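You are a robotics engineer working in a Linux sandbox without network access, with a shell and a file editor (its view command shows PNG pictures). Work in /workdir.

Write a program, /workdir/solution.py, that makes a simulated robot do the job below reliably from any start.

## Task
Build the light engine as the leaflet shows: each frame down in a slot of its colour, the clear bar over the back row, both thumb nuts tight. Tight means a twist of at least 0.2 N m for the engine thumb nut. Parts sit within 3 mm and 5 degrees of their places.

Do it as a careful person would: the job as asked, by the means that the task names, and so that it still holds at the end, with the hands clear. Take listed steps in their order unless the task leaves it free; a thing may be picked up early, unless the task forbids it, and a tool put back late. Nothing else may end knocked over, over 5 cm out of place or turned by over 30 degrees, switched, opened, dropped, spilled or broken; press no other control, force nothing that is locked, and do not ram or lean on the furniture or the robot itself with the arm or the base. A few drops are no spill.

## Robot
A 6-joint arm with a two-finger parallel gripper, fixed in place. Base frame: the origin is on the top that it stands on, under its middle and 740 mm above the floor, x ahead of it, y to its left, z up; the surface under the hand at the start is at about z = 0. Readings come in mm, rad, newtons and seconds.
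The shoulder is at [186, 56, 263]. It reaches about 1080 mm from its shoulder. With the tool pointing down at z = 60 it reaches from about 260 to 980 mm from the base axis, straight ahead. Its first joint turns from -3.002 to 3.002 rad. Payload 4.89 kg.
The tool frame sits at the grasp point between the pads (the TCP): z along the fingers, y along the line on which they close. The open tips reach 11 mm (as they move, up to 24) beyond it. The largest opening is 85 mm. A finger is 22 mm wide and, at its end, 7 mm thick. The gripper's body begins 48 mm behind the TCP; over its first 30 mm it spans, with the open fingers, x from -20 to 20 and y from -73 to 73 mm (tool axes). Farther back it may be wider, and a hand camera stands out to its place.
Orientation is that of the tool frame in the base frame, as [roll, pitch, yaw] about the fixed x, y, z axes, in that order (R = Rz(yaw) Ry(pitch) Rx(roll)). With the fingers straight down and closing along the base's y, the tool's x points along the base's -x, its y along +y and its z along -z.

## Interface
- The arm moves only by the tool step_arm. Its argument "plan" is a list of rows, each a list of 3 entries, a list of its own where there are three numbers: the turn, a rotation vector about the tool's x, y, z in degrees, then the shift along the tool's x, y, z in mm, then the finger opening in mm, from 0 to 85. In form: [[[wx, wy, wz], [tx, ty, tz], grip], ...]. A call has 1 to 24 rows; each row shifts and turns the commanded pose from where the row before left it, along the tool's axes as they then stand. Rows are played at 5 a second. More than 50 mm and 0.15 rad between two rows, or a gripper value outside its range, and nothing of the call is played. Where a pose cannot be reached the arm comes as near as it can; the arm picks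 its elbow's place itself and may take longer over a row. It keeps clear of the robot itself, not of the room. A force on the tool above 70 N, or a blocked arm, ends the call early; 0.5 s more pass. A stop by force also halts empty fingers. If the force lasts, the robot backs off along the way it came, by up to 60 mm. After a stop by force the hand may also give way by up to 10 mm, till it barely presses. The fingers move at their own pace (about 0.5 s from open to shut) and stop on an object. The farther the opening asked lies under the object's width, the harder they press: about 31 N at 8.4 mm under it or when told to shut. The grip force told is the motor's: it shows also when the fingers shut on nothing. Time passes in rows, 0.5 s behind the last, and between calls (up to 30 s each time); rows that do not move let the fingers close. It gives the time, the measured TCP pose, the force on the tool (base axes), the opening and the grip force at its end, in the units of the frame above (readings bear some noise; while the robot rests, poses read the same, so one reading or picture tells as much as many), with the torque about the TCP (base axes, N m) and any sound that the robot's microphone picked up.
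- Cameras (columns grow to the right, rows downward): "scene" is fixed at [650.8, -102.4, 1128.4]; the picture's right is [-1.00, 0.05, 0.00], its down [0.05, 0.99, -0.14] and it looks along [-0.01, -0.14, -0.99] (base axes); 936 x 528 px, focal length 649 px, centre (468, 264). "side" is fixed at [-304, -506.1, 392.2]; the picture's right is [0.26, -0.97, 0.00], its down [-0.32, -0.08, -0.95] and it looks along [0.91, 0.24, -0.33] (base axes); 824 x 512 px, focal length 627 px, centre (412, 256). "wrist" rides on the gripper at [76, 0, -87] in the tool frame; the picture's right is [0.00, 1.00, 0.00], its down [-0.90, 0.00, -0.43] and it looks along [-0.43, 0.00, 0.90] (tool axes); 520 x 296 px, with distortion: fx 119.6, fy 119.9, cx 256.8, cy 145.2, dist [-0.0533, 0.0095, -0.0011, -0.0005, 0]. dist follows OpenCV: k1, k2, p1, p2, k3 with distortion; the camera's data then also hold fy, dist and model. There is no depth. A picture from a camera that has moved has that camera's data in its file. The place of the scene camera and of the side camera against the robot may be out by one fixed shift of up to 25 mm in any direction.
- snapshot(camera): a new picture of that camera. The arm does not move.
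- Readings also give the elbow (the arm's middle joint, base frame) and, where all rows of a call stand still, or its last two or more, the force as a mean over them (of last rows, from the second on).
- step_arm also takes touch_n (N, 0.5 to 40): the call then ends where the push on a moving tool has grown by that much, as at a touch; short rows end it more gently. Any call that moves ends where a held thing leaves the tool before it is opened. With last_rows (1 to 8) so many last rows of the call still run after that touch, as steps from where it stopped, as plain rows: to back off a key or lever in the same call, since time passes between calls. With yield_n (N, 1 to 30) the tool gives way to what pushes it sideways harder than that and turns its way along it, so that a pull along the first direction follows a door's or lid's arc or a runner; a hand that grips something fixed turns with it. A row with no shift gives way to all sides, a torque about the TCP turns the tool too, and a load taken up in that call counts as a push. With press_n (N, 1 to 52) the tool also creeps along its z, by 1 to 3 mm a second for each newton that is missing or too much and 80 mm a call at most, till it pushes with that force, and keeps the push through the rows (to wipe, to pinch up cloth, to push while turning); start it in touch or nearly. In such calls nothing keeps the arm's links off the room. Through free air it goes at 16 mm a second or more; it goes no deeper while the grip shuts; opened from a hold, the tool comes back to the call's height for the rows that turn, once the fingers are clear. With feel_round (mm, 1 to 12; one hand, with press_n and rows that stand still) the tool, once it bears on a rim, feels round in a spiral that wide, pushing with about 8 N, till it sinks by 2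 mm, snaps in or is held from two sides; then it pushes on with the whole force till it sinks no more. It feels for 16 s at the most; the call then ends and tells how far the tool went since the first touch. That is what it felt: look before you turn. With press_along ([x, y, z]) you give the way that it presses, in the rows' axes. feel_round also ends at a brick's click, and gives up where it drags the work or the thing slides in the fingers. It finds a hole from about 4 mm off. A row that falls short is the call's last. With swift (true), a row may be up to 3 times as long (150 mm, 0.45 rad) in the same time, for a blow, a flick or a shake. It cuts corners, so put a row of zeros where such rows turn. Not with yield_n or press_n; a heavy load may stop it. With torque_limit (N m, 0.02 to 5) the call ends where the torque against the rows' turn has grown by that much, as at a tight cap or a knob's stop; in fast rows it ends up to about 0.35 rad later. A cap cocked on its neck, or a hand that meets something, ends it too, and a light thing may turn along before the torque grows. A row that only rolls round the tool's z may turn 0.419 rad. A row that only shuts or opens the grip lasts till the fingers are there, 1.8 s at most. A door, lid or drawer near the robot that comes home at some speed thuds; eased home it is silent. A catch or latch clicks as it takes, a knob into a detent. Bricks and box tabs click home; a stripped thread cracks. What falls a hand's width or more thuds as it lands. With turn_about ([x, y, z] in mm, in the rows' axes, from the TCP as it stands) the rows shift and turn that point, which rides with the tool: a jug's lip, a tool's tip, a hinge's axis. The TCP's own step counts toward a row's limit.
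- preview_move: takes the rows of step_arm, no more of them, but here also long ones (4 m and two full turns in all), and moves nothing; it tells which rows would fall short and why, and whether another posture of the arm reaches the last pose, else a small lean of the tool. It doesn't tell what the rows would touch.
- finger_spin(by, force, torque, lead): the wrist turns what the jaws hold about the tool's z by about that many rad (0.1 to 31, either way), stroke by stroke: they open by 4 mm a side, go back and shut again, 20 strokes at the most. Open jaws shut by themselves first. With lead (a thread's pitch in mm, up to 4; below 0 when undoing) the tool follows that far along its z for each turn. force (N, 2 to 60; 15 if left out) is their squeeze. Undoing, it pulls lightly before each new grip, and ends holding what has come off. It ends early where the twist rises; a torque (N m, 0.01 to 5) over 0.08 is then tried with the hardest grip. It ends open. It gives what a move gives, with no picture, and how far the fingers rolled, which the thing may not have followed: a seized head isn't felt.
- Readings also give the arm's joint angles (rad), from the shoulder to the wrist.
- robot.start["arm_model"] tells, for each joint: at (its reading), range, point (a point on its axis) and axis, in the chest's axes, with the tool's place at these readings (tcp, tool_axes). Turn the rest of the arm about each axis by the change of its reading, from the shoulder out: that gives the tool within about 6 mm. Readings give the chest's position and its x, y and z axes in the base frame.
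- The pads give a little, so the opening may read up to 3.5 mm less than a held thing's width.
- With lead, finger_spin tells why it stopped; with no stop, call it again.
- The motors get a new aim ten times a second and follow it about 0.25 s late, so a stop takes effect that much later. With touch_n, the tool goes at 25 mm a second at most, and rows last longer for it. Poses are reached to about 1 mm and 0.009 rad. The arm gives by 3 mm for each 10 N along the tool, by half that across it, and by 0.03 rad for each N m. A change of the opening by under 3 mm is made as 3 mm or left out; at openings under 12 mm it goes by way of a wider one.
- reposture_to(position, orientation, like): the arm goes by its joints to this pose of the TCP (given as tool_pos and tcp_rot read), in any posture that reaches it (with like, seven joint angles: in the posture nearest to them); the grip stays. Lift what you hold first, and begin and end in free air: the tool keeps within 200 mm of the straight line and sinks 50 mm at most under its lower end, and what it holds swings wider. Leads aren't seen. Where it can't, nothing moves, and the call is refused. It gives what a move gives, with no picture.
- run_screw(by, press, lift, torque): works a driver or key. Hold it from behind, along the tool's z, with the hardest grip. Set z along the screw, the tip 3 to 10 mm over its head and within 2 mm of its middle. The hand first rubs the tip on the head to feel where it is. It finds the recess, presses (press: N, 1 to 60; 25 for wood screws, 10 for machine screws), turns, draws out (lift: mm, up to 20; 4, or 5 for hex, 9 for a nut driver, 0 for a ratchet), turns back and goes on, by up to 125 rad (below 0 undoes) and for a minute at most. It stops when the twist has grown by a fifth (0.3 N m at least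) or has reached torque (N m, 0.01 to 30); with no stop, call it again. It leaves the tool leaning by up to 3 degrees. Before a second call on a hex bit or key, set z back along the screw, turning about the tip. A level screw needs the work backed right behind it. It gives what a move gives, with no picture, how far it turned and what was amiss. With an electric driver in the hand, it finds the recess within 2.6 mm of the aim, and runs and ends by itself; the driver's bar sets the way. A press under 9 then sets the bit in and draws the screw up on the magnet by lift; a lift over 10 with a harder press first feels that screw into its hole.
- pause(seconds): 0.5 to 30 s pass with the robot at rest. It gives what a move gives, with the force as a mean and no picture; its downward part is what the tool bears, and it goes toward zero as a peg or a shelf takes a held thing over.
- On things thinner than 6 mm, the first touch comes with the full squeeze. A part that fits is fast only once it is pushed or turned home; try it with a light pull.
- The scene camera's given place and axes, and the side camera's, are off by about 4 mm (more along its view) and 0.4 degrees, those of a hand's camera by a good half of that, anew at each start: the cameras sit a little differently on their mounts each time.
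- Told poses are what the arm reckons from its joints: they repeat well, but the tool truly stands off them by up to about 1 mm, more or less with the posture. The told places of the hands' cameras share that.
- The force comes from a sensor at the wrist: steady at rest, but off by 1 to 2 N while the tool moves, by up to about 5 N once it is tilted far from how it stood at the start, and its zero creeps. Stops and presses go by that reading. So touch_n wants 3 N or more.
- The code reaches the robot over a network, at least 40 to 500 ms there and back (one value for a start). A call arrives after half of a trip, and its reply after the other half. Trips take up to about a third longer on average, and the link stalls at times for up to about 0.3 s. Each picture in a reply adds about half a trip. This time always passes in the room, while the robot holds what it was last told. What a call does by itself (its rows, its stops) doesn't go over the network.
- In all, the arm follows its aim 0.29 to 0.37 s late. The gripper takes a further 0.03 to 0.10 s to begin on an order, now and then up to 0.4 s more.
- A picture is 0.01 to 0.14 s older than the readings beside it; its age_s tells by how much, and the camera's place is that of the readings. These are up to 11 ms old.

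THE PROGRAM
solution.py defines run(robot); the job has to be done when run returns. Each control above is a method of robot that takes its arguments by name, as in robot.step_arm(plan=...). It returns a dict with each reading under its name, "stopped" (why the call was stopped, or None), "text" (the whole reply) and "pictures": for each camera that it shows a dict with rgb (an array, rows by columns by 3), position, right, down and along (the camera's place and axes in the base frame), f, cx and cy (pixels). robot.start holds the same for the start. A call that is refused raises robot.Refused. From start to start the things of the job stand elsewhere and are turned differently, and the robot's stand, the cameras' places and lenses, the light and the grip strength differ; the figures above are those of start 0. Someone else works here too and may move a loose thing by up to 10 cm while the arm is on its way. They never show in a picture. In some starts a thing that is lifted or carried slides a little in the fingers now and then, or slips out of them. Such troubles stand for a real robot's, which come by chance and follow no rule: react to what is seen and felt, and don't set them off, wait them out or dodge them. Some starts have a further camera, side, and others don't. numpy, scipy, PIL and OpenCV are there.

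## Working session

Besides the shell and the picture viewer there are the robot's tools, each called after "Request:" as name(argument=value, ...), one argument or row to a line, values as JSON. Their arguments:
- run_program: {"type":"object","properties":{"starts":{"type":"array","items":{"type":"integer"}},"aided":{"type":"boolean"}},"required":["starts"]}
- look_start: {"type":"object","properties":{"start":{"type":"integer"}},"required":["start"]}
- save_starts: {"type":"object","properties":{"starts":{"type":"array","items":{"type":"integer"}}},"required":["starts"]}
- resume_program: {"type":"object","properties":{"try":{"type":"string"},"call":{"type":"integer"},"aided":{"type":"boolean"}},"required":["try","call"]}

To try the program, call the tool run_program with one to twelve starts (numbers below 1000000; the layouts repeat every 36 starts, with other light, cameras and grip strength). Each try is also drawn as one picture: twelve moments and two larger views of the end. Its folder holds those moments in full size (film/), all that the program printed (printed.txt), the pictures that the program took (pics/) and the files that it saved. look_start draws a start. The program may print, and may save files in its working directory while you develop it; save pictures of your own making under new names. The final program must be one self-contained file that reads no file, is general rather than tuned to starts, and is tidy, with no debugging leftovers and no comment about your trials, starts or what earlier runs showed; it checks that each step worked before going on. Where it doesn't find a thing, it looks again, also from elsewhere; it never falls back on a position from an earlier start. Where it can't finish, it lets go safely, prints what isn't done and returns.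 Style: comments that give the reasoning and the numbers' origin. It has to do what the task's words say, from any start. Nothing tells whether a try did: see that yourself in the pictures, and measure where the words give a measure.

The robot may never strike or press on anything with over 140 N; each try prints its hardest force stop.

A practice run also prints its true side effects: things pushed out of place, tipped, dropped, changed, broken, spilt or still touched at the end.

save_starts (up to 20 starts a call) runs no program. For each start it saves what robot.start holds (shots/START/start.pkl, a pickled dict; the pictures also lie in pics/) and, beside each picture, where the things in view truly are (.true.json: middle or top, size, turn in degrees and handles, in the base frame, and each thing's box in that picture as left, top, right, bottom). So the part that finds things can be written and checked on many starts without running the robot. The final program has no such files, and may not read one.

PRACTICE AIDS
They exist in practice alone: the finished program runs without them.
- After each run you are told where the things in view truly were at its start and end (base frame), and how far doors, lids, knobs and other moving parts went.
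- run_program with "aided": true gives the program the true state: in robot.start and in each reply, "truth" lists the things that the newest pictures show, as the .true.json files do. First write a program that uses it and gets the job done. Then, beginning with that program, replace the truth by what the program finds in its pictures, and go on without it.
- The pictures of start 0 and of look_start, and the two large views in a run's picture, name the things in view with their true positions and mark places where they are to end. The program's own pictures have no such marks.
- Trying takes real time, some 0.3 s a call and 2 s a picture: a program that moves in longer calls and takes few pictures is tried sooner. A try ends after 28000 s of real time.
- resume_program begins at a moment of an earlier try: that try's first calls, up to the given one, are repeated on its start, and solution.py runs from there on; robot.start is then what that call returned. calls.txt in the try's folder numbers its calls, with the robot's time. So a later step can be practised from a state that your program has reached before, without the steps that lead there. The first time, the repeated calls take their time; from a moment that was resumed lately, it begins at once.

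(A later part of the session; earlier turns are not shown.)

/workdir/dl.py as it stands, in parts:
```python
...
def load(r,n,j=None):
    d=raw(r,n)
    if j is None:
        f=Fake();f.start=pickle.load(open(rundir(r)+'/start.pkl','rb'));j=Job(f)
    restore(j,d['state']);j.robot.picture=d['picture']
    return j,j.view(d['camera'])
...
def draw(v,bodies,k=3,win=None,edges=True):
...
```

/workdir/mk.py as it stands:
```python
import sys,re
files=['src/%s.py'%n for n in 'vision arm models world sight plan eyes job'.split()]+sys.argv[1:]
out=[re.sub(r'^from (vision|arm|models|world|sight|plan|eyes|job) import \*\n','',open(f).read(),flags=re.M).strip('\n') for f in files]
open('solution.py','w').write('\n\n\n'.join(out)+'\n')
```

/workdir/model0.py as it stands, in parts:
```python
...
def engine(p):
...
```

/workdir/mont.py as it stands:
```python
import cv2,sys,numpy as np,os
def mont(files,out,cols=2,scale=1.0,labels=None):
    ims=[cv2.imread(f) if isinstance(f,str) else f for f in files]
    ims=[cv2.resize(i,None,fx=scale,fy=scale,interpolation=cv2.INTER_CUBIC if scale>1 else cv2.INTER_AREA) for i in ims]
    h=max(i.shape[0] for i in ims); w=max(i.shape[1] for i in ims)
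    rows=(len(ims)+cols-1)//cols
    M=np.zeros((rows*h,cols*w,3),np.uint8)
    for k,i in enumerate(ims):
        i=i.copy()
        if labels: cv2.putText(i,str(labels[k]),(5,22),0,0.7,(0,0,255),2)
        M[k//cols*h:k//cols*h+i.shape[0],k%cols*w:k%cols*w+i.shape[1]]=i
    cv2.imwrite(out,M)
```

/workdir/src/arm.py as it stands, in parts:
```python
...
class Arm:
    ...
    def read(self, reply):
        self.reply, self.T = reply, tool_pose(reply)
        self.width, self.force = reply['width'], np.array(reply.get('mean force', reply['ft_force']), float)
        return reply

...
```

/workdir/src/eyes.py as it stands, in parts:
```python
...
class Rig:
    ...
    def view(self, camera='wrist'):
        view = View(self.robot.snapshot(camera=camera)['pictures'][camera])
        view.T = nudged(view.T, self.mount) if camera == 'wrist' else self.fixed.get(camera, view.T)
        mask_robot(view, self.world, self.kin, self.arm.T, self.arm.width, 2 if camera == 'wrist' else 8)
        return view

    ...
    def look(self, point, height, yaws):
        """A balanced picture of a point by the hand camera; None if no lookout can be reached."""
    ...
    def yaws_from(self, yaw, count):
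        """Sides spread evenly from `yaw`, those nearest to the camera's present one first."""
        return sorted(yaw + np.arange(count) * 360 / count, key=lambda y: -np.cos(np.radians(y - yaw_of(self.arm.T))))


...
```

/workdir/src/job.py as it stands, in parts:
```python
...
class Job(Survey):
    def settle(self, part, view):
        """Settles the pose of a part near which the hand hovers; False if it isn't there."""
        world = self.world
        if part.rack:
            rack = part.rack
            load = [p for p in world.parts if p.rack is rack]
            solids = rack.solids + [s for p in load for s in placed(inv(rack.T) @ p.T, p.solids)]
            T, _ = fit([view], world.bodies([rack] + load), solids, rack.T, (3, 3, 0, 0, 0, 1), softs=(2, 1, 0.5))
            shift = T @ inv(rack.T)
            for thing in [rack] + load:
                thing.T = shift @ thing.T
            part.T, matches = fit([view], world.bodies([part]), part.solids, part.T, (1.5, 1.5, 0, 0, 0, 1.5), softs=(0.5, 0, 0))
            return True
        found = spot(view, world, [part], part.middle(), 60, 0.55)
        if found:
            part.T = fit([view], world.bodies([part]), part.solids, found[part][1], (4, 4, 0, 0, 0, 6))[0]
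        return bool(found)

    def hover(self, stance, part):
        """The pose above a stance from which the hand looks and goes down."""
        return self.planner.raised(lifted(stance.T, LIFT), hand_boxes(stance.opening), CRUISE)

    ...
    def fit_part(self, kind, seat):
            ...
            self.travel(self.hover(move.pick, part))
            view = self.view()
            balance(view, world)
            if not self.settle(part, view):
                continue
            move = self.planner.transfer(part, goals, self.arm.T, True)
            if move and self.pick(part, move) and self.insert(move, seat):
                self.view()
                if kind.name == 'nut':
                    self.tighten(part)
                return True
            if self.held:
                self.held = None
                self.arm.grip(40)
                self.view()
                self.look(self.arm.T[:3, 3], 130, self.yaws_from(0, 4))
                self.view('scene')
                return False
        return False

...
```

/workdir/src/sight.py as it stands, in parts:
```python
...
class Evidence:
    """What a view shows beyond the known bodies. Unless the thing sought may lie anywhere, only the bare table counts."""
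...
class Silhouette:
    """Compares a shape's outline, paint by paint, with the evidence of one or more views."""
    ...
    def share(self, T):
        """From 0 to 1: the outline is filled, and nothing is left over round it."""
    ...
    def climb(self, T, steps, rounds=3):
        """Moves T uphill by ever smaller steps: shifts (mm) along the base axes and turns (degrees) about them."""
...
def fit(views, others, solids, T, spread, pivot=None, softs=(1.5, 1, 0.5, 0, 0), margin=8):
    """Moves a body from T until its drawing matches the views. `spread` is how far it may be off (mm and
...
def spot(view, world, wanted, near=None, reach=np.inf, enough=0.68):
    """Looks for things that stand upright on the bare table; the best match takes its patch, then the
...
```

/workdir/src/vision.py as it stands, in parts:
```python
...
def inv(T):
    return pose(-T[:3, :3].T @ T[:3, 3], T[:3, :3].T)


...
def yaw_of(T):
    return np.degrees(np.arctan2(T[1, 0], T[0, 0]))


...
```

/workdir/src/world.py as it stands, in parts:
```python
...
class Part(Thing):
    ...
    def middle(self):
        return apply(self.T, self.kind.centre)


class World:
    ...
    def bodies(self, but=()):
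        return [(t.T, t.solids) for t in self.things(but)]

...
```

View /workdir/runs/020_start7/film.png

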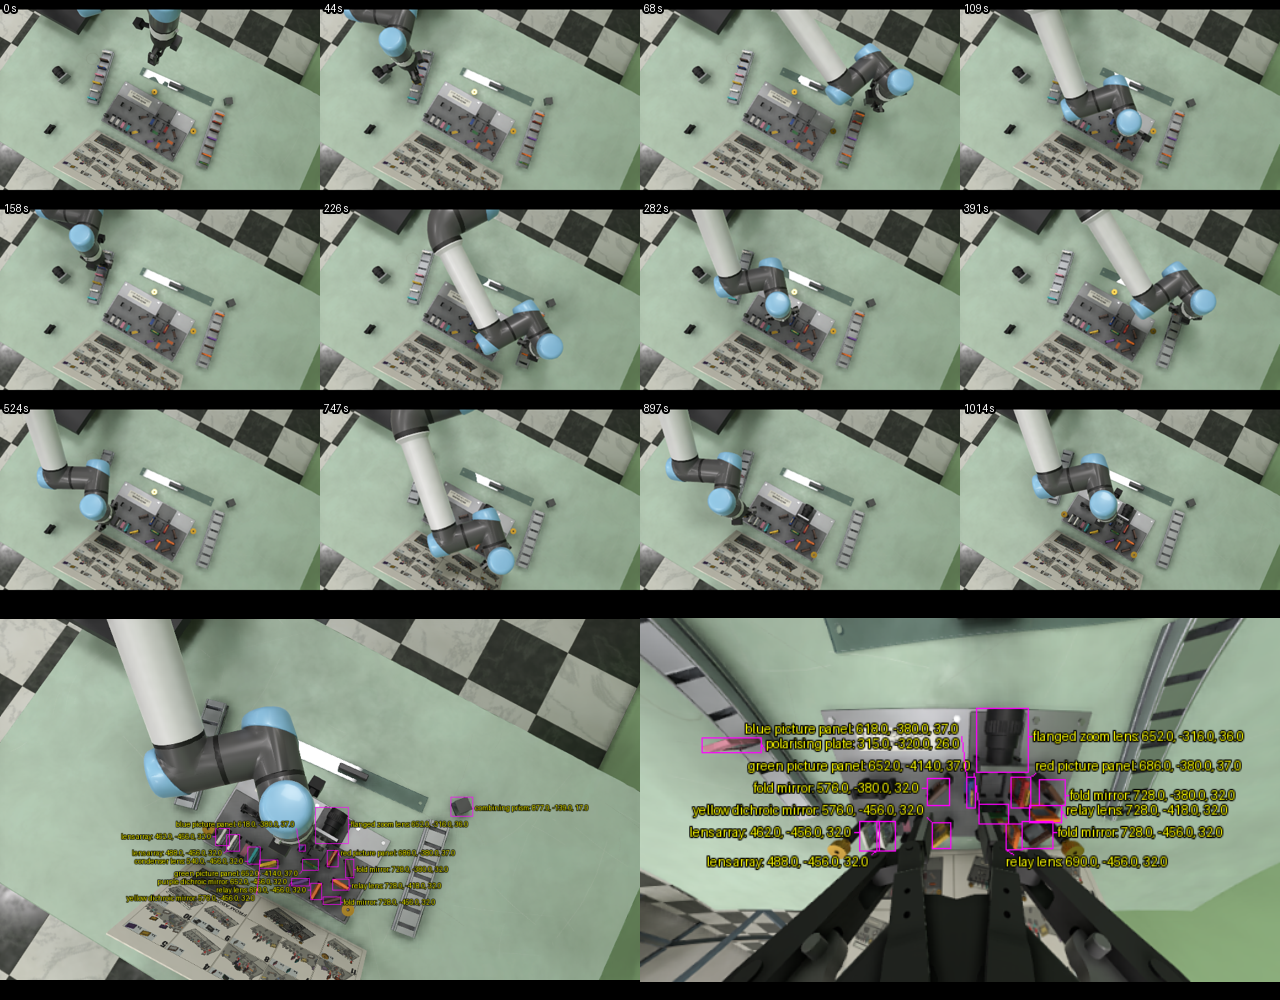

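```bash
cd /workdir && L=runs/020_start7/log.txt; grep -A22 "fit_part bar" $L | cut -c1-220; cat > sv.py <<'EOF'
from dl import *
r=int(sys.argv[1]);ims=[]
e='-e' in sys.argv
for n in [int(a) for a in sys.argv[2:] if a!='-e']:
    j,v=load(r,n);b=j.world.bodies([j.world.stand])+([(j.arm.T@inv(j.G),j.held.solids)] if j.held else [])
    im=draw(v,b,2,edges=e);ims.append(cv2.resize(im,(1040,592)))
mont(ims,'v/a.png',2,0.9)
EOF
export OMP_NUM_THREADS=1 OPENBLAS_NUM_THREADS=1; python3 sv.py 20 $(grep -A22 "fit_part bar" $L | grep VIEW | head -1 | awk '{print $3}') 1
```

```text
  > fit_part bar (0.0 76.0 52.5 y0.0 u0.0)
    > transfer <bar (633.3 -185.7 0.0 y-175.0 u0.0)> [(599.6 -455.5 52.5 y179.9 u0.0)] (652.2 -321.5 95.3 y89.6 u0.1) True
    < transfer Move(w14 (633.3 -185.7 30.3 y-175.0 u0.0) o28 -> (599.6 -455.5 82.8 y179.9 u0.0) o28 True) [0.1s]
    #299 step  rows12 t600 (633.3 -185.8 83.5 y-174.7 u0.1) F [-0.8 -0.7  0.8] w27.5   
    #300 VIEW 63 wrist
    > settle <bar (633.3 -185.7 0.0 y-175.0 u0.0)> View
      > spot View [<bar (633.3 -185.7 0.0 y-175.0 u0.0)>] [ 633.3 -185.7   11. ] 60 0.55
      < spot {} [0.1s]
    < settle False [0.1s]
    > transfer <bar (633.3 -185.7 0.0 y-175.0 u0.0)> [(599.6 -455.5 52.5 y179.9 u0.0)] (633.3 -185.8 83.5 y-174.7 u0.1) True
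    < transfer Move(w14 (633.3 -185.7 30.3 y-175.0 u0.0) o28 -> (599.6 -455.5 82.8 y179.9 u0.0) o28 True) [0.0s]
    #301 VIEW 64 wrist
    > settle <bar (633.3 -185.7 0.0 y-175.0 u0.0)> View
      > spot View [<bar (633.3 -185.7 0.0 y-175.0 u0.0)>] [ 633.3 -185.7   11. ] 60 0.55
      < spot {} [0.1s]
    < settle False [0.1s]
    > transfer <bar (633.3 -185.7 0.0 y-175.0 u0.0)> [(599.6 -455.5 52.5 y179.9 u0.0)] (633.3 -185.8 83.5 y-174.7 u0.1) True
    < transfer Move(w14 (633.3 -185.7 30.3 y-175.0 u0.0) o28 -> (599.6 -455.5 82.8 y179.9 u0.0) o28 True) [0.0s]
    #302 VIEW 65 wrist
    > settle <bar (633.3 -185.7 0.0 y-175.0 u0.0)> View
      > spot View [<bar (633.3 -185.7 0.0 y-175.0 u0.0)>] [ 633.3 -185.7   11. ] 60 0.55
      < spot {} [0.1s]
    < settle False [0.1s]
```

View /workdir/v/a.png

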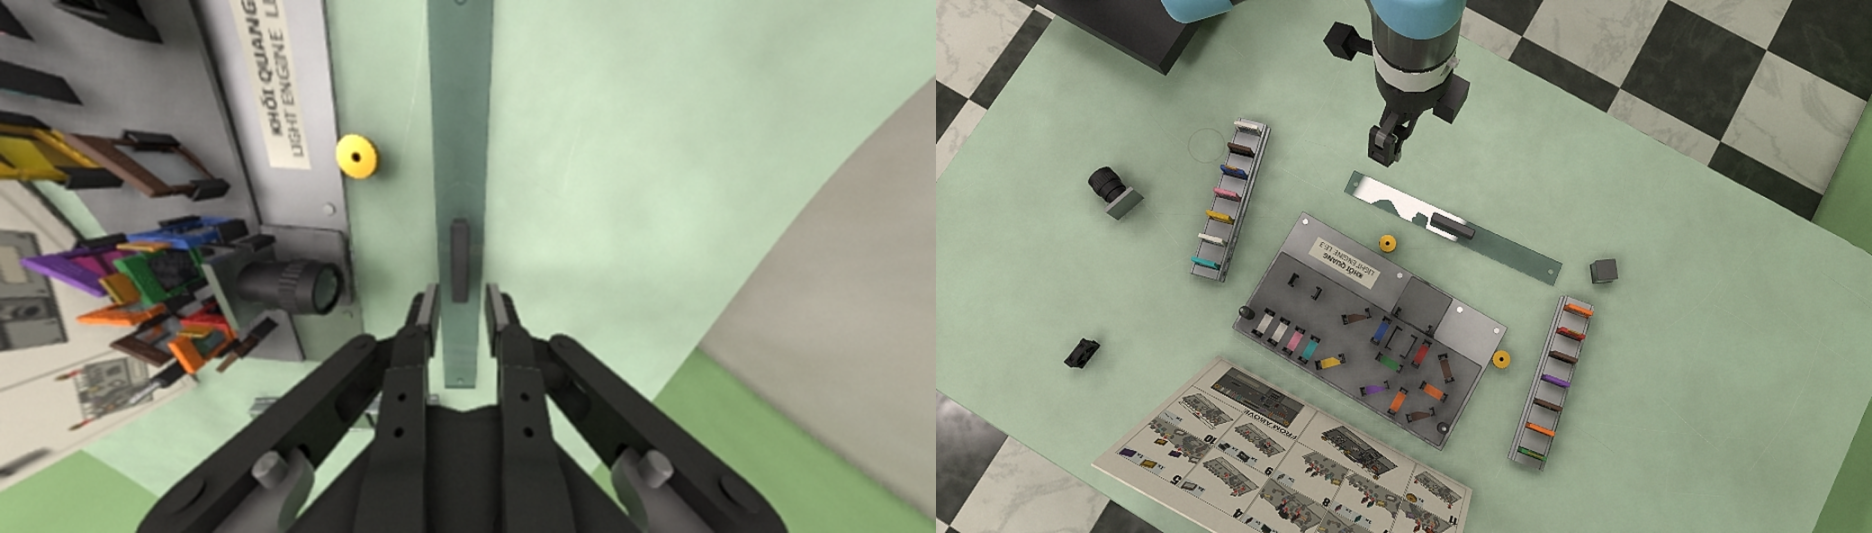

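```bash
cd /workdir && python3 - <<'EOF'
s=open('src/job.py').read()
old=s[s.index("        found = spot(view, world, [part], part.middle(), 60, 0.55)"):s.index("    def hover(")]
new='''        shape = Silhouette(part.solids, [Evidence(view, world.bodies([part]))])
        T = shape.climb(part.T, (4, 4, 0, 0, 0, 4))
        self.share = shape.share(T)
        if shape.share(T) < 0.6:
            found = spot(view, world, [part], part.middle(), 130 + part.kind.radius, 0.6)
            if not found:
                return False
            T = found[part][1]
        part.T = fit([view], world.bodies([part]), part.solids, T, (4, 4, 0, 0, 0, 6))[0]
        return True, self.share, part.T

'''
s=s.replace(old,new)
s=s.replace("""                self.look(self.arm.T[:3, 3], 130, self.yaws_from(0, 4))
                self.view('scene')
""","""                p = self.arm.T[:3, 3].copy()
                self.view('scene')
                for yaw in self.yaws_from(yaw_of(self.arm.T), 3):
                    self.look(p, 110, [yaw, yaw + 30, yaw - 30])
                self.look(world.engine.T[:3, 3] + (0, 200, 0), 250, self.yaws_from(0, 4))
                self.view('scene')
""").replace("if kind.name == 'nut':","if kind.name == 'nutx':")
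open('src/job.py','w').write(s)
EOF
python3 mk.py dev.py
```

```text
(no output)
```

Request:
run_program(
  starts=[0,3,14,12,25,9],
)

```text
start 0: the program ran to its end; ended at 807 s after 372 calls; force stops 0; side effects: none; picture: runs/021_start0/film.png
truly, at the start (base frame, mm): relay lens middle [878.0, -212.0, 26.0], turned -176.0 degrees; red picture panel middle [880.0, -248.0, 31.0], turned -176.0 degrees; fold mirror middle [883.0, -284.0, 26.0], turned -176.0 degrees; purple dichroic mirror middle [885.0, -320.0, 26.0], turned -176.0 degrees; fold mirror middle [888.0, -356.0, 26.0], turned -176.0 degrees; relay lens middle [890.0, -392.0, 26.0], turned -176.0 degrees; green picture panel middle [893.0, -428.0, 31.0], turned -176.0 degrees; lens array middle [369.0, -277.0, 26.0], turned -178.0 degrees; fold mirror middle [371.0, -312.0, 26.0], turned -178.0 degrees; blue picture panel middle [372.0, -348.0, 31.0], turned -178.0 degrees; polarising plate middle [374.0, -384.0, 26.0], turned -178.0 degrees; yellow dichroic mirror middle [375.0, -420.0, 26.0], turned -178.0 degrees; lens array middle [376.0, -456.0, 26.0], turned -178.0 degrees; condenser lens middle [378.0, -492.0, 26.0], turned -178.0 degrees; combining prism middle [1013.0, -264.0, 17.0], turned 180.0 degrees; flanged zoom lens middle [190.0, -468.0, 24.0], turned -112.0 degrees
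truly, at the end (base frame, mm): relay lens middle [690.0, -456.0, 32.0], turned 90.0 degrees; red picture panel middle [686.0, -380.0, 37.0], turned 90.0 degrees; fold mirror middle [576.0, -380.0, 32.0], turned -134.0 degrees; purple dichroic mirror middle [652.0, -456.0, 32.0], turned -135.0 degrees; fold mirror middle [728.0, -380.0, 32.0], turned 135.0 degrees; relay lens middle [728.0, -418.0, 32.0], turned -180.0 degrees; green picture panel middle [652.0, -414.0, 37.0], turned 0.0 degrees; lens array middle [462.0, -456.0, 32.0], turned -90.0 degrees; fold mirror middle [728.0, -456.0, 32.0], turned -135.0 degrees; blue picture panel middle [618.0, -380.0, 37.0], turned 90.0 degrees; polarising plate middle [514.0, -456.0, 32.0], turned -90.0 degrees; yellow dichroic mirror middle [576.0, -456.0, 32.0], turned -135.0 degrees; lens array middle [488.0, -456.0, 32.0], turned -90.0 degrees; condenser lens middle [540.0, -456.0, 32.0], turned -90.0 degrees; combining prism middle [960.0, -340.0, 17.0], turned -174.0 degrees; flanged zoom lens middle [652.0, -316.0, 36.0], turned -180.0 degrees
prism False
red True
green True
blue True
brown True
brown True
brown True
yellow True
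purple True
orange True
orange True
teal True
pink True
white True
white True
fan True
lens True
bar True
nut True
nut False

start 3: the program ran to its end; ended at 697 s after 373 calls; force stops 0; side effects: none; picture: runs/021_start3/film.png
truly, at the start (base frame, mm): relay lens middle [275.0, -376.0, 26.0], turned -5.0 degrees; red picture panel middle [278.0, -340.0, 31.0], turned -5.0 degrees; fold mirror middle [282.0, -304.0, 26.0], turned -5.0 degrees; purple dichroic mirror middle [285.0, -268.0, 26.0], turned -5.0 degrees; fold mirror middle [288.0, -232.0, 26.0], turned -5.0 degrees; relay lens middle [292.0, -197.0, 26.0], turned -5.0 degrees; green picture panel middle [295.0, -161.0, 31.0], turned -5.0 degrees; lens array middle [779.0, -388.0, 26.0], turned 0.0 degrees; fold mirror middle [779.0, -352.0, 26.0], turned 0.0 degrees; blue picture panel middle [779.0, -316.0, 31.0], turned 0.0 degrees; polarising plate middle [779.0, -280.0, 26.0], turned 0.0 degrees; yellow dichroic mirror middle [779.0, -244.0, 26.0], turned 0.0 degrees; lens array middle [779.0, -208.0, 26.0], turned 0.0 degrees; condenser lens middle [778.0, -172.0, 26.0], turned 0.0 degrees; combining prism middle [184.0, -283.0, 17.0], turned -178.0 degrees; flanged zoom lens middle [905.0, -251.0, 24.0], turned 36.0 degrees
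truly, at the end (base frame, mm): relay lens middle [421.0, -232.0, 32.0], turned 0.0 degrees; red picture panel middle [463.0, -270.0, 37.0], turned 90.0 degrees; fold mirror middle [421.0, -270.0, 32.0], turned -45.0 degrees; purple dichroic mirror middle [497.0, -194.0, 32.0], turned 45.0 degrees; fold mirror middle [574.0, -270.0, 32.0], turned 45.0 degrees; relay lens middle [459.0, -194.0, 32.0], turned 90.0 degrees; green picture panel middle [498.0, -236.0, 37.0], turned 0.0 degrees; lens array middle [662.0, -194.0, 32.0], turned 90.0 degrees; fold mirror middle [421.0, -194.0, 32.0], turned 45.0 degrees; blue picture panel middle [531.0, -270.0, 37.0], turned -90.0 degrees; polarising plate middle [635.0, -194.0, 32.0], turned -90.0 degrees; yellow dichroic mirror middle [573.0, -194.0, 32.0], turned 45.0 degrees; lens array middle [687.0, -194.0, 32.0], turned -90.0 degrees; condenser lens middle [610.0, -194.0, 32.0], turned -90.0 degrees; combining prism middle [497.0, -270.0, 29.0], turned -90.0 degrees; flanged zoom lens middle [497.0, -334.0, 36.0], turned 0.0 degrees
prism True
red True
green True
blue True
brown True
brown True
brown True
yellow True
purple True
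orange True
orange True
teal True
pink True
white True
white True
fan True
lens True
bar True
nut True
nut True

start 14: the program ran to its end; ended at 649 s after 378 calls; force stops 0; side effects: none; picture: runs/021_start14/film.png
truly, at the start (base frame, mm): relay lens middle [199.0, -374.0, 26.0], turned -11.0 degrees; red picture panel middle [206.0, -338.0, 31.0], turned -11.0 degrees; fold mirror middle [213.0, -303.0, 26.0], turned -11.0 degrees; purple dichroic mirror middle [220.0, -268.0, 26.0], turned -11.0 degrees; fold mirror middle [227.0, -232.0, 26.0], turned -11.0 degrees; relay lens middle [234.0, -197.0, 26.0], turned -11.0 degrees; green picture panel middle [241.0, -162.0, 31.0], turned -11.0 degrees; lens array middle [736.0, -363.0, 26.0], turned -14.0 degrees; fold mirror middle [745.0, -328.0, 26.0], turned -14.0 degrees; blue picture panel middle [754.0, -293.0, 31.0], turned -14.0 degrees; polarising plate middle [762.0, -258.0, 26.0], turned -14.0 degrees; yellow dichroic mirror middle [771.0, -223.0, 26.0], turned -14.0 degrees; lens array middle [780.0, -188.0, 26.0], turned -14.0 degrees; condenser lens middle [789.0, -153.0, 26.0], turned -14.0 degrees; combining prism middle [235.0, -97.0, 17.0], turned -9.0 degrees; flanged zoom lens middle [575.0, -92.0, 24.0], turned 80.0 degrees
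truly, at the end (base frame, mm): relay lens middle [410.0, -144.0, 32.0], turned 90.0 degrees; red picture panel middle [414.0, -220.0, 37.0], turned 90.0 degrees; fold mirror middle [524.0, -220.0, 32.0], turned 45.0 degrees; purple dichroic mirror middle [448.0, -144.0, 32.0], turned 45.0 degrees; fold mirror middle [372.0, -220.0, 32.0], turned -45.0 degrees; relay lens middle [232.0, -197.0, 26.0], turned -11.0 degrees; green picture panel middle [448.0, -186.0, 37.0], turned -180.0 degrees; lens array middle [638.0, -144.0, 32.0], turned -90.0 degrees; fold mirror middle [372.0, -144.0, 32.0], turned -135.0 degrees; blue picture panel middle [482.0, -220.0, 37.0], turned -90.0 degrees; polarising plate middle [586.0, -144.0, 32.0], turned -90.0 degrees; yellow dichroic mirror middle [524.0, -144.0, 32.0], turned 45.0 degrees; lens array middle [612.0, -144.0, 32.0], turned -90.0 degrees; condenser lens middle [560.0, -144.0, 32.0], turned -90.0 degrees; combining prism middle [448.0, -220.0, 29.0], turned 0.0 degrees; flanged zoom lens middle [575.0, -92.0, 24.0], turned 80.0 degrees
prism True
red True
green True
blue True
brown True
brown True
brown True
yellow True
purple True
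orange False
orange True
teal True
pink True
white True
white True
fan True
lens False
bar True
nut True
nut True

start 12: the program ran to its end; ended at 836 s after 414 calls; force stops 0; side effects: none; picture: runs/021_start12/film.png
truly, at the start (base frame, mm): relay lens middle [247.0, -410.0, 26.0], turned 20.0 degrees; red picture panel middle [235.0, -376.0, 31.0], turned 20.0 degrees; fold mirror middle [223.0, -342.0, 26.0], turned 20.0 degrees; purple dichroic mirror middle [211.0, -308.0, 26.0], turned 20.0 degrees; fold mirror middle [199.0, -274.0, 26.0], turned 20.0 degrees; relay lens middle [187.0, -240.0, 26.0], turned 20.0 degrees; green picture panel middle [175.0, -206.0, 31.0], turned 20.0 degrees; lens array middle [749.0, -402.0, 26.0], turned 1.0 degrees; fold mirror middle [748.0, -366.0, 26.0], turned 1.0 degrees; blue picture panel middle [748.0, -330.0, 31.0], turned 1.0 degrees; polarising plate middle [747.0, -294.0, 26.0], turned 1.0 degrees; yellow dichroic mirror middle [746.0, -258.0, 26.0], turned 1.0 degrees; lens array middle [745.0, -222.0, 26.0], turned 1.0 degrees; condenser lens middle [744.0, -186.0, 26.0], turned 1.0 degrees; combining prism middle [146.0, -485.0, 17.0], turned 37.0 degrees; flanged zoom lens middle [902.0, -254.0, 24.0], turned 91.0 degrees
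truly, at the end (base frame, mm): relay lens middle [241.0, -412.0, 26.0], turned 23.0 degrees; red picture panel middle [227.0, -379.0, 31.0], turned 23.0 degrees; fold mirror middle [213.0, -346.0, 26.0], turned 23.0 degrees; purple dichroic mirror middle [199.0, -313.0, 26.0], turned 23.0 degrees; fold mirror middle [185.0, -279.0, 26.0], turned 22.0 degrees; relay lens middle [404.0, -243.0, 30.0], turned -58.0 degrees; green picture panel middle [157.0, -213.0, 31.0], turned 23.0 degrees; lens array middle [749.0, -402.0, 26.0], turned 1.0 degrees; fold mirror middle [372.0, -194.0, 32.0], turned 45.0 degrees; blue picture panel middle [482.0, -270.0, 37.0], turned -90.0 degrees; polarising plate middle [586.0, -194.0, 32.0], turned 90.0 degrees; yellow dichroic mirror middle [524.0, -194.0, 32.0], turned 45.0 degrees; lens array middle [410.0, -194.0, 32.0], turned -89.0 degrees; condenser lens middle [560.0, -194.0, 32.0], turned -90.0 degrees; combining prism middle [280.0, -500.0, 15.0], turned 74.0 degrees; flanged zoom lens middle [448.0, -334.0, 36.0], turned 0.0 degrees
prism False
red False
green False
blue True
brown True
brown False
brown False
yellow True
purple False
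orange False
orange True
teal True
pink True
white False
white False
fan True
lens True
bar True
nut True
nut False

start 25: the program ran to its end; ended at 782 s after 440 calls; force stops 0; side effects: none; picture: runs/021_start25/film.png
truly, at the start (base frame, mm): relay lens middle [881.0, -308.0, 26.0], turned -178.0 degrees; red picture panel middle [883.0, -344.0, 31.0], turned -178.0 degrees; fold mirror middle [884.0, -380.0, 26.0], turned -178.0 degrees; purple dichroic mirror middle [886.0, -416.0, 26.0], turned -178.0 degrees; fold mirror middle [887.0, -452.0, 26.0], turned -178.0 degrees; relay lens middle [889.0, -488.0, 26.0], turned -178.0 degrees; green picture panel middle [890.0, -524.0, 31.0], turned -178.0 degrees; lens array middle [359.0, -188.0, 26.0], turned 166.0 degrees; fold mirror middle [350.0, -223.0, 26.0], turned 166.0 degrees; blue picture panel middle [341.0, -258.0, 31.0], turned 166.0 degrees; polarising plate middle [332.0, -293.0, 26.0], turned 166.0 degrees; yellow dichroic mirror middle [323.0, -328.0, 26.0], turned 166.0 degrees; lens array middle [314.0, -362.0, 26.0], turned 166.0 degrees; condenser lens middle [305.0, -397.0, 26.0], turned 166.0 degrees; combining prism middle [817.0, -308.0, 17.0], turned 101.0 degrees; flanged zoom lens middle [272.0, -570.0, 24.0], turned 16.0 degrees
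truly, at the end (base frame, mm): relay lens middle [690.0, -456.0, 32.0], turned 90.0 degrees; red picture panel middle [686.0, -380.0, 37.0], turned 90.0 degrees; fold mirror middle [576.0, -380.0, 32.0], turned -135.0 degrees; purple dichroic mirror middle [652.0, -456.0, 32.0], turned -135.0 degrees; fold mirror middle [728.0, -380.0, 32.0], turned 135.0 degrees; relay lens middle [728.0, -418.0, 32.0], turned 180.0 degrees; green picture panel middle [652.0, -414.0, 37.0], turned 180.0 degrees; lens array middle [488.0, -456.0, 32.0], turned 90.0 degrees; fold mirror middle [728.0, -456.0, 32.0], turned -135.0 degrees; blue picture panel middle [618.0, -380.0, 37.0], turned -90.0 degrees; polarising plate middle [514.0, -456.0, 32.0], turned 90.0 degrees; yellow dichroic mirror middle [576.0, -456.0, 32.0], turned -135.0 degrees; lens array middle [462.0, -456.0, 32.0], turned 90.0 degrees; condenser lens middle [540.0, -456.0, 32.0], turned -90.0 degrees; combining prism middle [652.0, -380.0, 29.0], turned 90.0 degrees; flanged zoom lens middle [652.0, -316.0, 36.0], turned -180.0 degrees
prism True
red True
green True
blue True
brown True
brown True
brown True
yellow True
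purple True
orange True
orange True
teal True
pink True
white True
white True
fan True
lens True
bar False
nut True
nut True

start 9: the program ran to its end; ended at 746 s after 354 calls; force stops 0; side effects: none; picture: runs/021_start9/film.png
truly, at the start (base frame, mm): relay lens middle [271.0, -356.0, 26.0], turned 4.0 degrees; red picture panel middle [268.0, -320.0, 31.0], turned 4.0 degrees; fold mirror middle [266.0, -284.0, 26.0], turned 4.0 degrees; purple dichroic mirror middle [263.0, -248.0, 26.0], turned 4.0 degrees; fold mirror middle [260.0, -212.0, 26.0], turned 4.0 degrees; relay lens middle [258.0, -176.0, 26.0], turned 4.0 degrees; green picture panel middle [255.0, -140.0, 31.0], turned 4.0 degrees; lens array middle [818.0, -362.0, 26.0], turned 6.0 degrees; fold mirror middle [814.0, -327.0, 26.0], turned 6.0 degrees; blue picture panel middle [811.0, -291.0, 31.0], turned 6.0 degrees; polarising plate middle [807.0, -255.0, 26.0], turned 6.0 degrees; yellow dichroic mirror middle [804.0, -219.0, 26.0], turned 6.0 degrees; lens array middle [800.0, -183.0, 26.0], turned 6.0 degrees; condenser lens middle [797.0, -147.0, 26.0], turned 6.0 degrees; combining prism middle [431.0, -574.0, 17.0], turned 77.0 degrees; flanged zoom lens middle [909.0, -113.0, 24.0], turned -140.0 degrees
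truly, at the end (base frame, mm): relay lens middle [422.0, -232.0, 32.0], turned 0.0 degrees; red picture panel middle [464.0, -270.0, 37.0], turned 90.0 degrees; fold mirror middle [421.0, -270.0, 32.0], turned -45.0 degrees; purple dichroic mirror middle [497.0, -194.0, 32.0], turned 45.0 degrees; fold mirror middle [574.0, -270.0, 32.0], turned 45.0 degrees; relay lens middle [459.0, -194.0, 32.0], turned 90.0 degrees; green picture panel middle [497.0, -236.0, 37.0], turned -180.0 degrees; lens array middle [818.0, -362.0, 26.0], turned 6.0 degrees; fold mirror middle [421.0, -194.0, 32.0], turned 45.0 degrees; blue picture panel middle [695.0, -354.0, 7.0], turned 5.0 degrees; polarising plate middle [635.0, -194.0, 32.0], turned 91.0 degrees; yellow dichroic mirror middle [573.0, -194.0, 32.0], turned 45.0 degrees; lens array middle [662.0, -194.0, 32.0], turned -90.0 degrees; condenser lens middle [610.0, -194.0, 32.0], turned -90.0 degrees; combining prism middle [497.0, -270.0, 29.0], turned 90.0 degrees; flanged zoom lens middle [497.0, -334.0, 36.0], turned 0.0 degrees
prism True
red True
green True
blue False
brown True
brown True
brown True
yellow True
purple True
orange True
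orange True
teal True
pink True
white True
white False
fan False
lens True
bar True
nut True
nut False
```

```bash
cd /workdir; for s in 0 3 14 12 25 9; do echo "=== $s"; L=runs/021_start$s/log.txt; grep -E "< calib|> fit_part|< fit_part False|left the|transfer None|settle False|pick False|insert False" $L | awk '/> fit_part/{n=$3;next}{print n, $0}' | sed 's/  */ /g' | cut -c1-170; done
```

```text
=== 0
 < calibrate [[ 2.1 0.1 4.7 -0.2 0.1 -0. ] (600.0 -379.8 0.0 y-179.8 u0.0) 7.93] [6.8s]
prism < settle False [0.1s]
prism < settle False [0.1s]
prism < settle False [0.1s]
prism < fit_part False [11.0s]
nut < insert False [1.4s]
nut < fit_part False [3.0s]
=== 3
 < calibrate [[ 2.1 0.5 0.2 -0.1 0.1 0. ] (548.8 -270.1 -0.0 y0.0 u0.0) 4.11] [6.6s]
=== 14
 < calibrate [[ 0.7 -0.9 -1.6 -0.2 0.1 0. ] (499.5 -219.5 -0.0 y0.1 u0.0) 5.02] [6.3s]
orange #181 step rows6 t329 (239.7 -197.7 107.1 y169.4 u7.3) F [ 0.2 -0.5 -0.6] w0.0 STOP stopped in row 6: the held thing left the tool; the commanded pose is 
orange < pick False [0.0s]
orange < fit_part False [2.9s]
lens < pick False [0.0s]
lens < pick False [0.0s]
lens < pick False [0.0s]
lens < fit_part False [8.6s]
=== 12
 < calibrate [[ 3. -0.8 -1.9 -0.6 -0.2 -0.2] (499.3 -269.9 -0.0 y0.4 u0.0) 6.02] [6.7s]
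prism #25 step rows13 t72 (260.9 -441.9 95.1 y54.5 u0.1) F [ 0. 0.1 -0.3] w0.0 STOP stopped in row 5: the held thing left the tool; the commanded pose is 
prism < insert False [0.1s]
prism < fit_part False [5.7s]
red < pick False [0.0s]
red < pick False [0.0s]
red < pick False [0.0s]
red < fit_part False [2.2s]
green < transfer None [2.1s]
green < fit_part False [2.1s]
brown < transfer None [2.5s]
brown < fit_part False [2.5s]
brown < transfer None [2.5s]
brown < fit_part False [2.5s]
purple < pick False [0.0s]
purple < pick False [0.0s]
purple < pick False [0.0s]
purple < fit_part False [2.3s]
orange < insert False [1.9s]
orange < fit_part False [4.2s]
white < pick False [0.0s]
white < pick False [0.0s]
white < pick False [0.0s]
white < fit_part False [2.2s]
white < pick False [0.0s]
white < pick False [0.0s]
white < pick False [0.0s]
white < fit_part False [1.8s]
nut < insert False [2.4s]
nut < fit_part False [5.5s]
=== 25
 < calibrate [[-2.1 -2.7 -4.2 -0.4 0. 0.1] (600.3 -380.0 -0.0 y179.8 u0.0) 3.31] [6.8s]
bar < insert False [3.4s]
bar < fit_part False [4.8s]
=== 9
 < calibrate [[ 1.9 -0. -2.9 -0. 0.2 0. ] (548.6 -270.0 -0.0 y-0.2 u0.0) 6.21] [6.7s]
blue #76 step rows12 t185 (651.3 -291.7 110.3 y42.1 u0.1) F [-0.2 -0.2 0.6] w0.0 STOP stopped in row 7: the held thing left the tool; the commanded pose is 
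blue < insert False [0.1s]
blue < fit_part False [3.3s]
white < pick False [0.0s]
white < pick False [0.0s]
white < pick False [0.0s]
white < fit_part False [1.9s]
fan < insert False [0.2s]
fan < fit_part False [8.7s]
nut < transfer None [2.3s]
nut < fit_part False [2.3s]
```

```bash
cd /workdir && python3 - <<'EOF'
import re,numpy as np
for s in (0,3,14,12,25,9):
    out=[];n=''
    for l in open(f'runs/021_start{s}/log.txt'):
        if '> fit_part' in l: n=l.split()[2][:3]
        if 'VIEW' in l: v=l.split()[2]
        if 'SEEN' in l:
            a=np.array(re.findall(r'-?\d+\.\d*',l),float)
            if abs(a[:3]).max()>1.0 or abs(a[6:9]).max()>1.5 or abs(a[10])>3: out.append('%s#%s e%s h[%.1f %.1f %.1f]'%(n,v,a[:3].round(1).tolist(),a[6],a[8],a[10]))
    print(s,*out,sep='\n  ')
EOF
grep -A28 "> fit_part red" runs/021_start12/log.txt | cut -c1-200 | tail -22;  grep -A20 "> fit_part lens" runs/021_start14/log.txt | cut -c1-200 | tail -14
```

```text
0
  bar#64 e[0.2, -0.2, 0.2] h[-0.3 3.7 -0.1]
3
  pri#11 e[0.0, 0.5, 0.1] h[0.5 -1.2 3.5]
  bar#62 e[0.1, -0.1, 0.2] h[-0.0 3.8 -0.3]
14
  bro#29 e[0.4, 0.0, -0.2] h[-0.7 1.6 -1.7]
  bar#67 e[0.4, 0.2, -0.2] h[-1.6 2.0 -0.9]
  bar#68 e[0.3, 0.2, -0.2] h[-1.8 2.0 -0.9]
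12
  ora#34 e[0.4, 1.1, 0.2] h[0.1 0.7 -0.3]
  ora#35 e[0.5, 0.9, 0.4] h[-0.1 0.7 -4.1]
  ora#36 e[0.4, 0.9, 0.4] h[0.0 1.2 -4.2]
  ora#37 e[0.5, 1.1, 0.3] h[0.1 0.9 -3.2]
  ora#38 e[0.3, 0.9, 0.2] h[0.0 1.0 -3.7]
  bar#68 e[0.3, -0.2, 0.3] h[-0.1 4.0 -0.8]
  bar#69 e[0.5, -0.1, 0.3] h[-0.1 3.9 -3.0]
  nut#72 e[0.3, 0.3, 0.0] h[-1.8 2.2 -0.3]
25
  bar#64 e[-0.2, 0.1, 0.1] h[0.2 3.4 -0.3]
  bar#65 e[-0.1, 0.0, 0.2] h[0.2 4.0 -0.4]
  bar#66 e[-0.2, -0.0, 0.2] h[0.1 3.9 -0.4]
  bar#67 e[-0.4, -0.1, 0.0] h[0.2 4.2 -0.3]
  bar#68 e[-0.3, -0.1, 0.1] h[0.5 2.1 -0.8]
9
  bro#28 e[-0.2, 0.2, 0.1] h[-1.0 -1.7 -1.1]
  bro#34 e[0.1, 0.0, -0.1] h[-0.6 3.4 -1.9]
  len#69 e[-0.2, -0.0, 0.2] h[2.1 -0.5 -2.3]
  bar#72 e[0.1, -0.1, 0.2] h[-1.1 4.2 -0.7]
    > transfer <red (742.5 -150.2 6.0 y1.5 u0.0)> [(413.3 -270.5 12.0 y90.4 u0.0)] (742.4 -150.2 102.8 y-88.8 u0.1) True
    < transfer Move(w36 (742.5 -150.2 57.0 y-88.5 u0.0) o50 -> (413.3 -270.5 63.0 y-179.6 u0.0) o50 True) [0.2s]
    > pick <red (742.5 -150.2 6.0 y1.5 u0.0)> Move(w36 (742.5 -150.2 57.0 y-88.5 u0.0) o50 -> (413.3 -270.5 63.0 y-179.6 u0.0) o50 True)
      #42 step  rows1 t109 (742.4 -150.2 102.9 y-88.3 u0.2) F [0.  0.2 0.4] w50.0   
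      #43 step {'touch_n': 5} rows12 t112 (743.1 -150.8 57.8 y-88.3 u0.2) F [0.  1.2 1.1] w50.0   
      #44 step {'touch_n': 5} rows1 t114 (743.2 -149.9 57.6 y-88.3 u0.2) F [0.1 0.4 0.9] w50.0   
      #45 step {'touch_n': 5} rows1 t115 (742.1 -149.8 57.7 y-88.3 u0.2) F [0.7 0.2 1. ] w50.0   
      #46 step  rows1 t117 (742.1 -149.8 57.6 y-88.3 u0.2) F [0.5 0.6 1.1] w0.0   
      #47 step  rows1 t118 (742.1 -149.8 57.6 y-88.3 u0.2) F [0.5 0.4 1. ] w50.0   
      #48 step  rows4 t120 (742.1 -149.7 102.1 y-88.3 u0.2) F [ 0.3 -0.2 -0.4] w50.0   
    < pick False [0.0s]
    > transfer <red (742.5 -150.2 6.0 y1.5 u0.0)> [(413.3 -270.5 12.0 y90.4 u0.0)] (742.1 -149.7 102.1 y-88.3 u0.2) True
    < transfer Move(w36 (742.5 -150.2 57.0 y-88.5 u0.0) o50 -> (413.3 -270.5 63.0 y-179.6 u0.0) o50 True) [0.2s]
    #49 VIEW 19 wrist
    > settle <red (742.5 -150.2 6.0 y1.5 u0.0)> View
    < settle True [0.1s]
    > transfer <red (742.4 -150.1 6.0 y1.9 u0.0)> [(413.3 -270.5 12.0 y90.4 u0.0)] (742.1 -149.7 102.1 y-88.3 u0.2) True
    < transfer Move(w36 (742.4 -150.1 57.0 y-88.1 u0.0) o50 -> (413.3 -270.5 63.0 y-179.6 u0.0) o50 True) [0.2s]
    > pick <red (742.4 -150.1 6.0 y1.9 u0.0)> Move(w36 (742.4 -150.1 57.0 y-88.1 u0.0) o50 -> (413.3 -270.5 63.0 y-179.6 u0.0) o50 True)
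      #50 step {'touch_n': 5} rows12 t125 (742.5 -150.0 57.0 y-88.3 u0.2) F [0.4 0.2 0.8] w50.0   
      #51 step  rows1 t127 (742.6 -150.0 57.1 y-88.3 u0.2) F [0.4 0.1 0.8] w0.0   
      #52 step  rows1 t128 (742.6 -150.0 57.1 y-88.3 u0.2) F [ 0.4 -0.1  0.8] w50.0   
    > transfer <lens (574.9 -91.3 0.0 y80.4 u0.0)> [(447.7 -283.6 12.0 y0.1 u0.0)] (546.6 -87.0 111.1 y-99.1 u0.4) True
    < transfer Move(w6 (547.3 -86.6 66.2 y-99.6 u0.0) o20 -> (447.6 -255.6 78.2 y-179.9 u0.0) o20 True) [1.2s]
    > pick <lens (574.9 -91.3 0.0 y80.4 u0.0)> Move(w6 (547.3 -86.6 66.2 y-99.6 u0.0) o20 -> (447.6 -255.6 78.2 y-179.9 u0.0) o20 True)
      #296 step  rows1 t526 (547.7 -87.4 110.9 y-99.6 u0.4) F [ 0.6 -0.7  0.3] w19.8   
      #297 step  rows1 t527 (547.1 -85.9 110.8 y-99.5 u0.4) F [ 0.7 -0.6  0. ] w19.8   
      #298 step  rows1 t528 (547.4 -87.5 110.8 y-99.5 u0.4) F [ 1.  -0.5  0. ] w19.8   
      #299 step {'touch_n': 5} rows12 t532 (547.9 -85.6 68.2 y-99.5 u0.4) F [ 0.2 -0.6  0.8] w19.5 STOP stopped in row 12: the force on the tool changed by as much as was ask  
      #300 step  rows4 t533 (547.0 -86.0 113.3 y-99.5 u0.4) F [ 0.1 -0.3 -0.3] w19.8   
    < pick False [0.0s]
    > transfer <lens (574.9 -91.3 0.0 y80.4 u0.0)> [(447.7 -283.6 12.0 y0.1 u0.0)] (547.0 -86.0 113.3 y-99.5 u0.4) True
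    < transfer Move(w6 (547.3 -86.6 66.2 y-99.6 u0.0) o20 -> (447.6 -255.6 78.2 y-179.9 u0.0) o20 True) [1.3s]
    #301 step  rows1 t535 (547.9 -86.4 110.8 y-99.5 u0.4) F [ 0.8 -0.9 -0.1] w19.8   
    #302 VIEW 64 wrist
    > settle <lens (574.9 -91.3 0.0 y80.4 u0.0)> View
```

```bash
cd /workdir && sed -i "s|def rundir(r): .*|def rundir(r): return glob.glob('/workdir/runs/%03d_*'%r)[0] if isinstance(r,int) else '/workdir/runs/%03d_start%s'%(int(r.split('.')[0]),r.split('.')[1])|" dl.py && sed -i 's/r=int(sys.argv\[1\]);/r=sys.argv[1];/' sv.py t20.py && export OMP_NUM_THREADS=1 OPENBLAS_NUM_THREADS=1; grep -B1 -A8 "> read_rack" runs/021_start12/log.txt | cut -c1-250;  grep -A8 "> read_rack" runs/021_start9/log.txt | grep -E "< (spot|read)"| cut -c1-250; python3 sv.py 21.12 6 7 8 9 -e
```

```text
    < note None [1.6s]
    > read_rack <rack (747.2 -292.2 0.0 y2.0 u0.0)>
      #10 step  rows6 t32 (747.2 -291.2 110.9 y37.4 u0.1) F [-0.1  0.3  0.4] w85.3   
      #11 VIEW 6 wrist
      #12 step  rows23 t39 (746.9 -291.7 110.5 y-143.2 u0.2) F [0.4 0.5 0.2] w85.3   
      #13 VIEW 7 wrist
      > spot View [<rack (747.2 -292.2 0.0 y2.0 u0.0)>] [ 747.2 -292.2    0. ] 150 0.50
      < spot {<rack (747.2 -292.2 0.0 y2.0 u0.0)>:[0.86 (744.9 -259.9 0.0 y2.0 u0.0)]} [0.1s]
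    < read_rack [[69.3 63.8 57.2] [55.5 63.3 83.3] [155.  112.2 120.7] [134.  116.2  44.9] [128.7 136.5 124.2] [ 42.6 103.9 100.4] [60.4 64.7 55. ]] [1.3s]
    > read_rack <rack (209.4 -307.5 0.0 y20.0 u0.0)>
      #14 step  rows17 t45 (209.9 -307.4 110.7 y-125.1 u0.1) F [ 1.3 -0.2  0.3] w85.3   
      #15 VIEW 8 wrist
      #16 step  rows23 t52 (209.7 -307.1 110.2 y55.2 u0.1) F [0.5 0.4 0.6] w85.3   
      #17 VIEW 9 wrist
      > spot View [<rack (209.4 -307.5 0.0 y20.0 u0.0)>] [ 209.4 -307.5    0. ] 150 0.50
      < spot {<rack (209.4 -307.5 0.0 y20.0 u0.0)>:[0.76 (180.0 -261.6 0.0 y29.0 u0.0)]} [0.2s]
    < read_rack [[127.4 133.9 129.7] [147.3 157.6 152.7] [127.2 138.  132. ] [87.1 95.6 87.5] [59.3 72.2 59.9] [ 98.1 118.5  97.5] [107.1 131.5 110.6]] [1.3s]
  < survey None [13.9s]
      < spot {<rack (806.2 -254.9 0.0 y-175.0 u0.0)>:[0.80 (803.5 -218.7 0.0 y6.0 u0.0)]} [0.1s]
    < read_rack [[60.4 54.  47.3] [54.3 61.5 81.8] [155.5 110.5 119.8] [144.2 123.9  44.9] [145.6 152.8 141.2] [ 50.4 117.9 114. ] [103.9 112.8  96.1]] [1.2s]
      < spot {<rack (263.8 -246.2 0.0 y4.0 u0.0)>:[0.87 (262.3 -247.3 0.0 y4.0 u0.0)]} [0.2s]
    < read_rack [[146.3  96.4  67.1] [96.7 60.1 48.7] [68.3 60.6 51.8] [ 86.3  70.3 110.2] [68.7 61.  51.9] [168.2  96.7  53.3] [58.  86.7 49.3]] [1.3s]
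```

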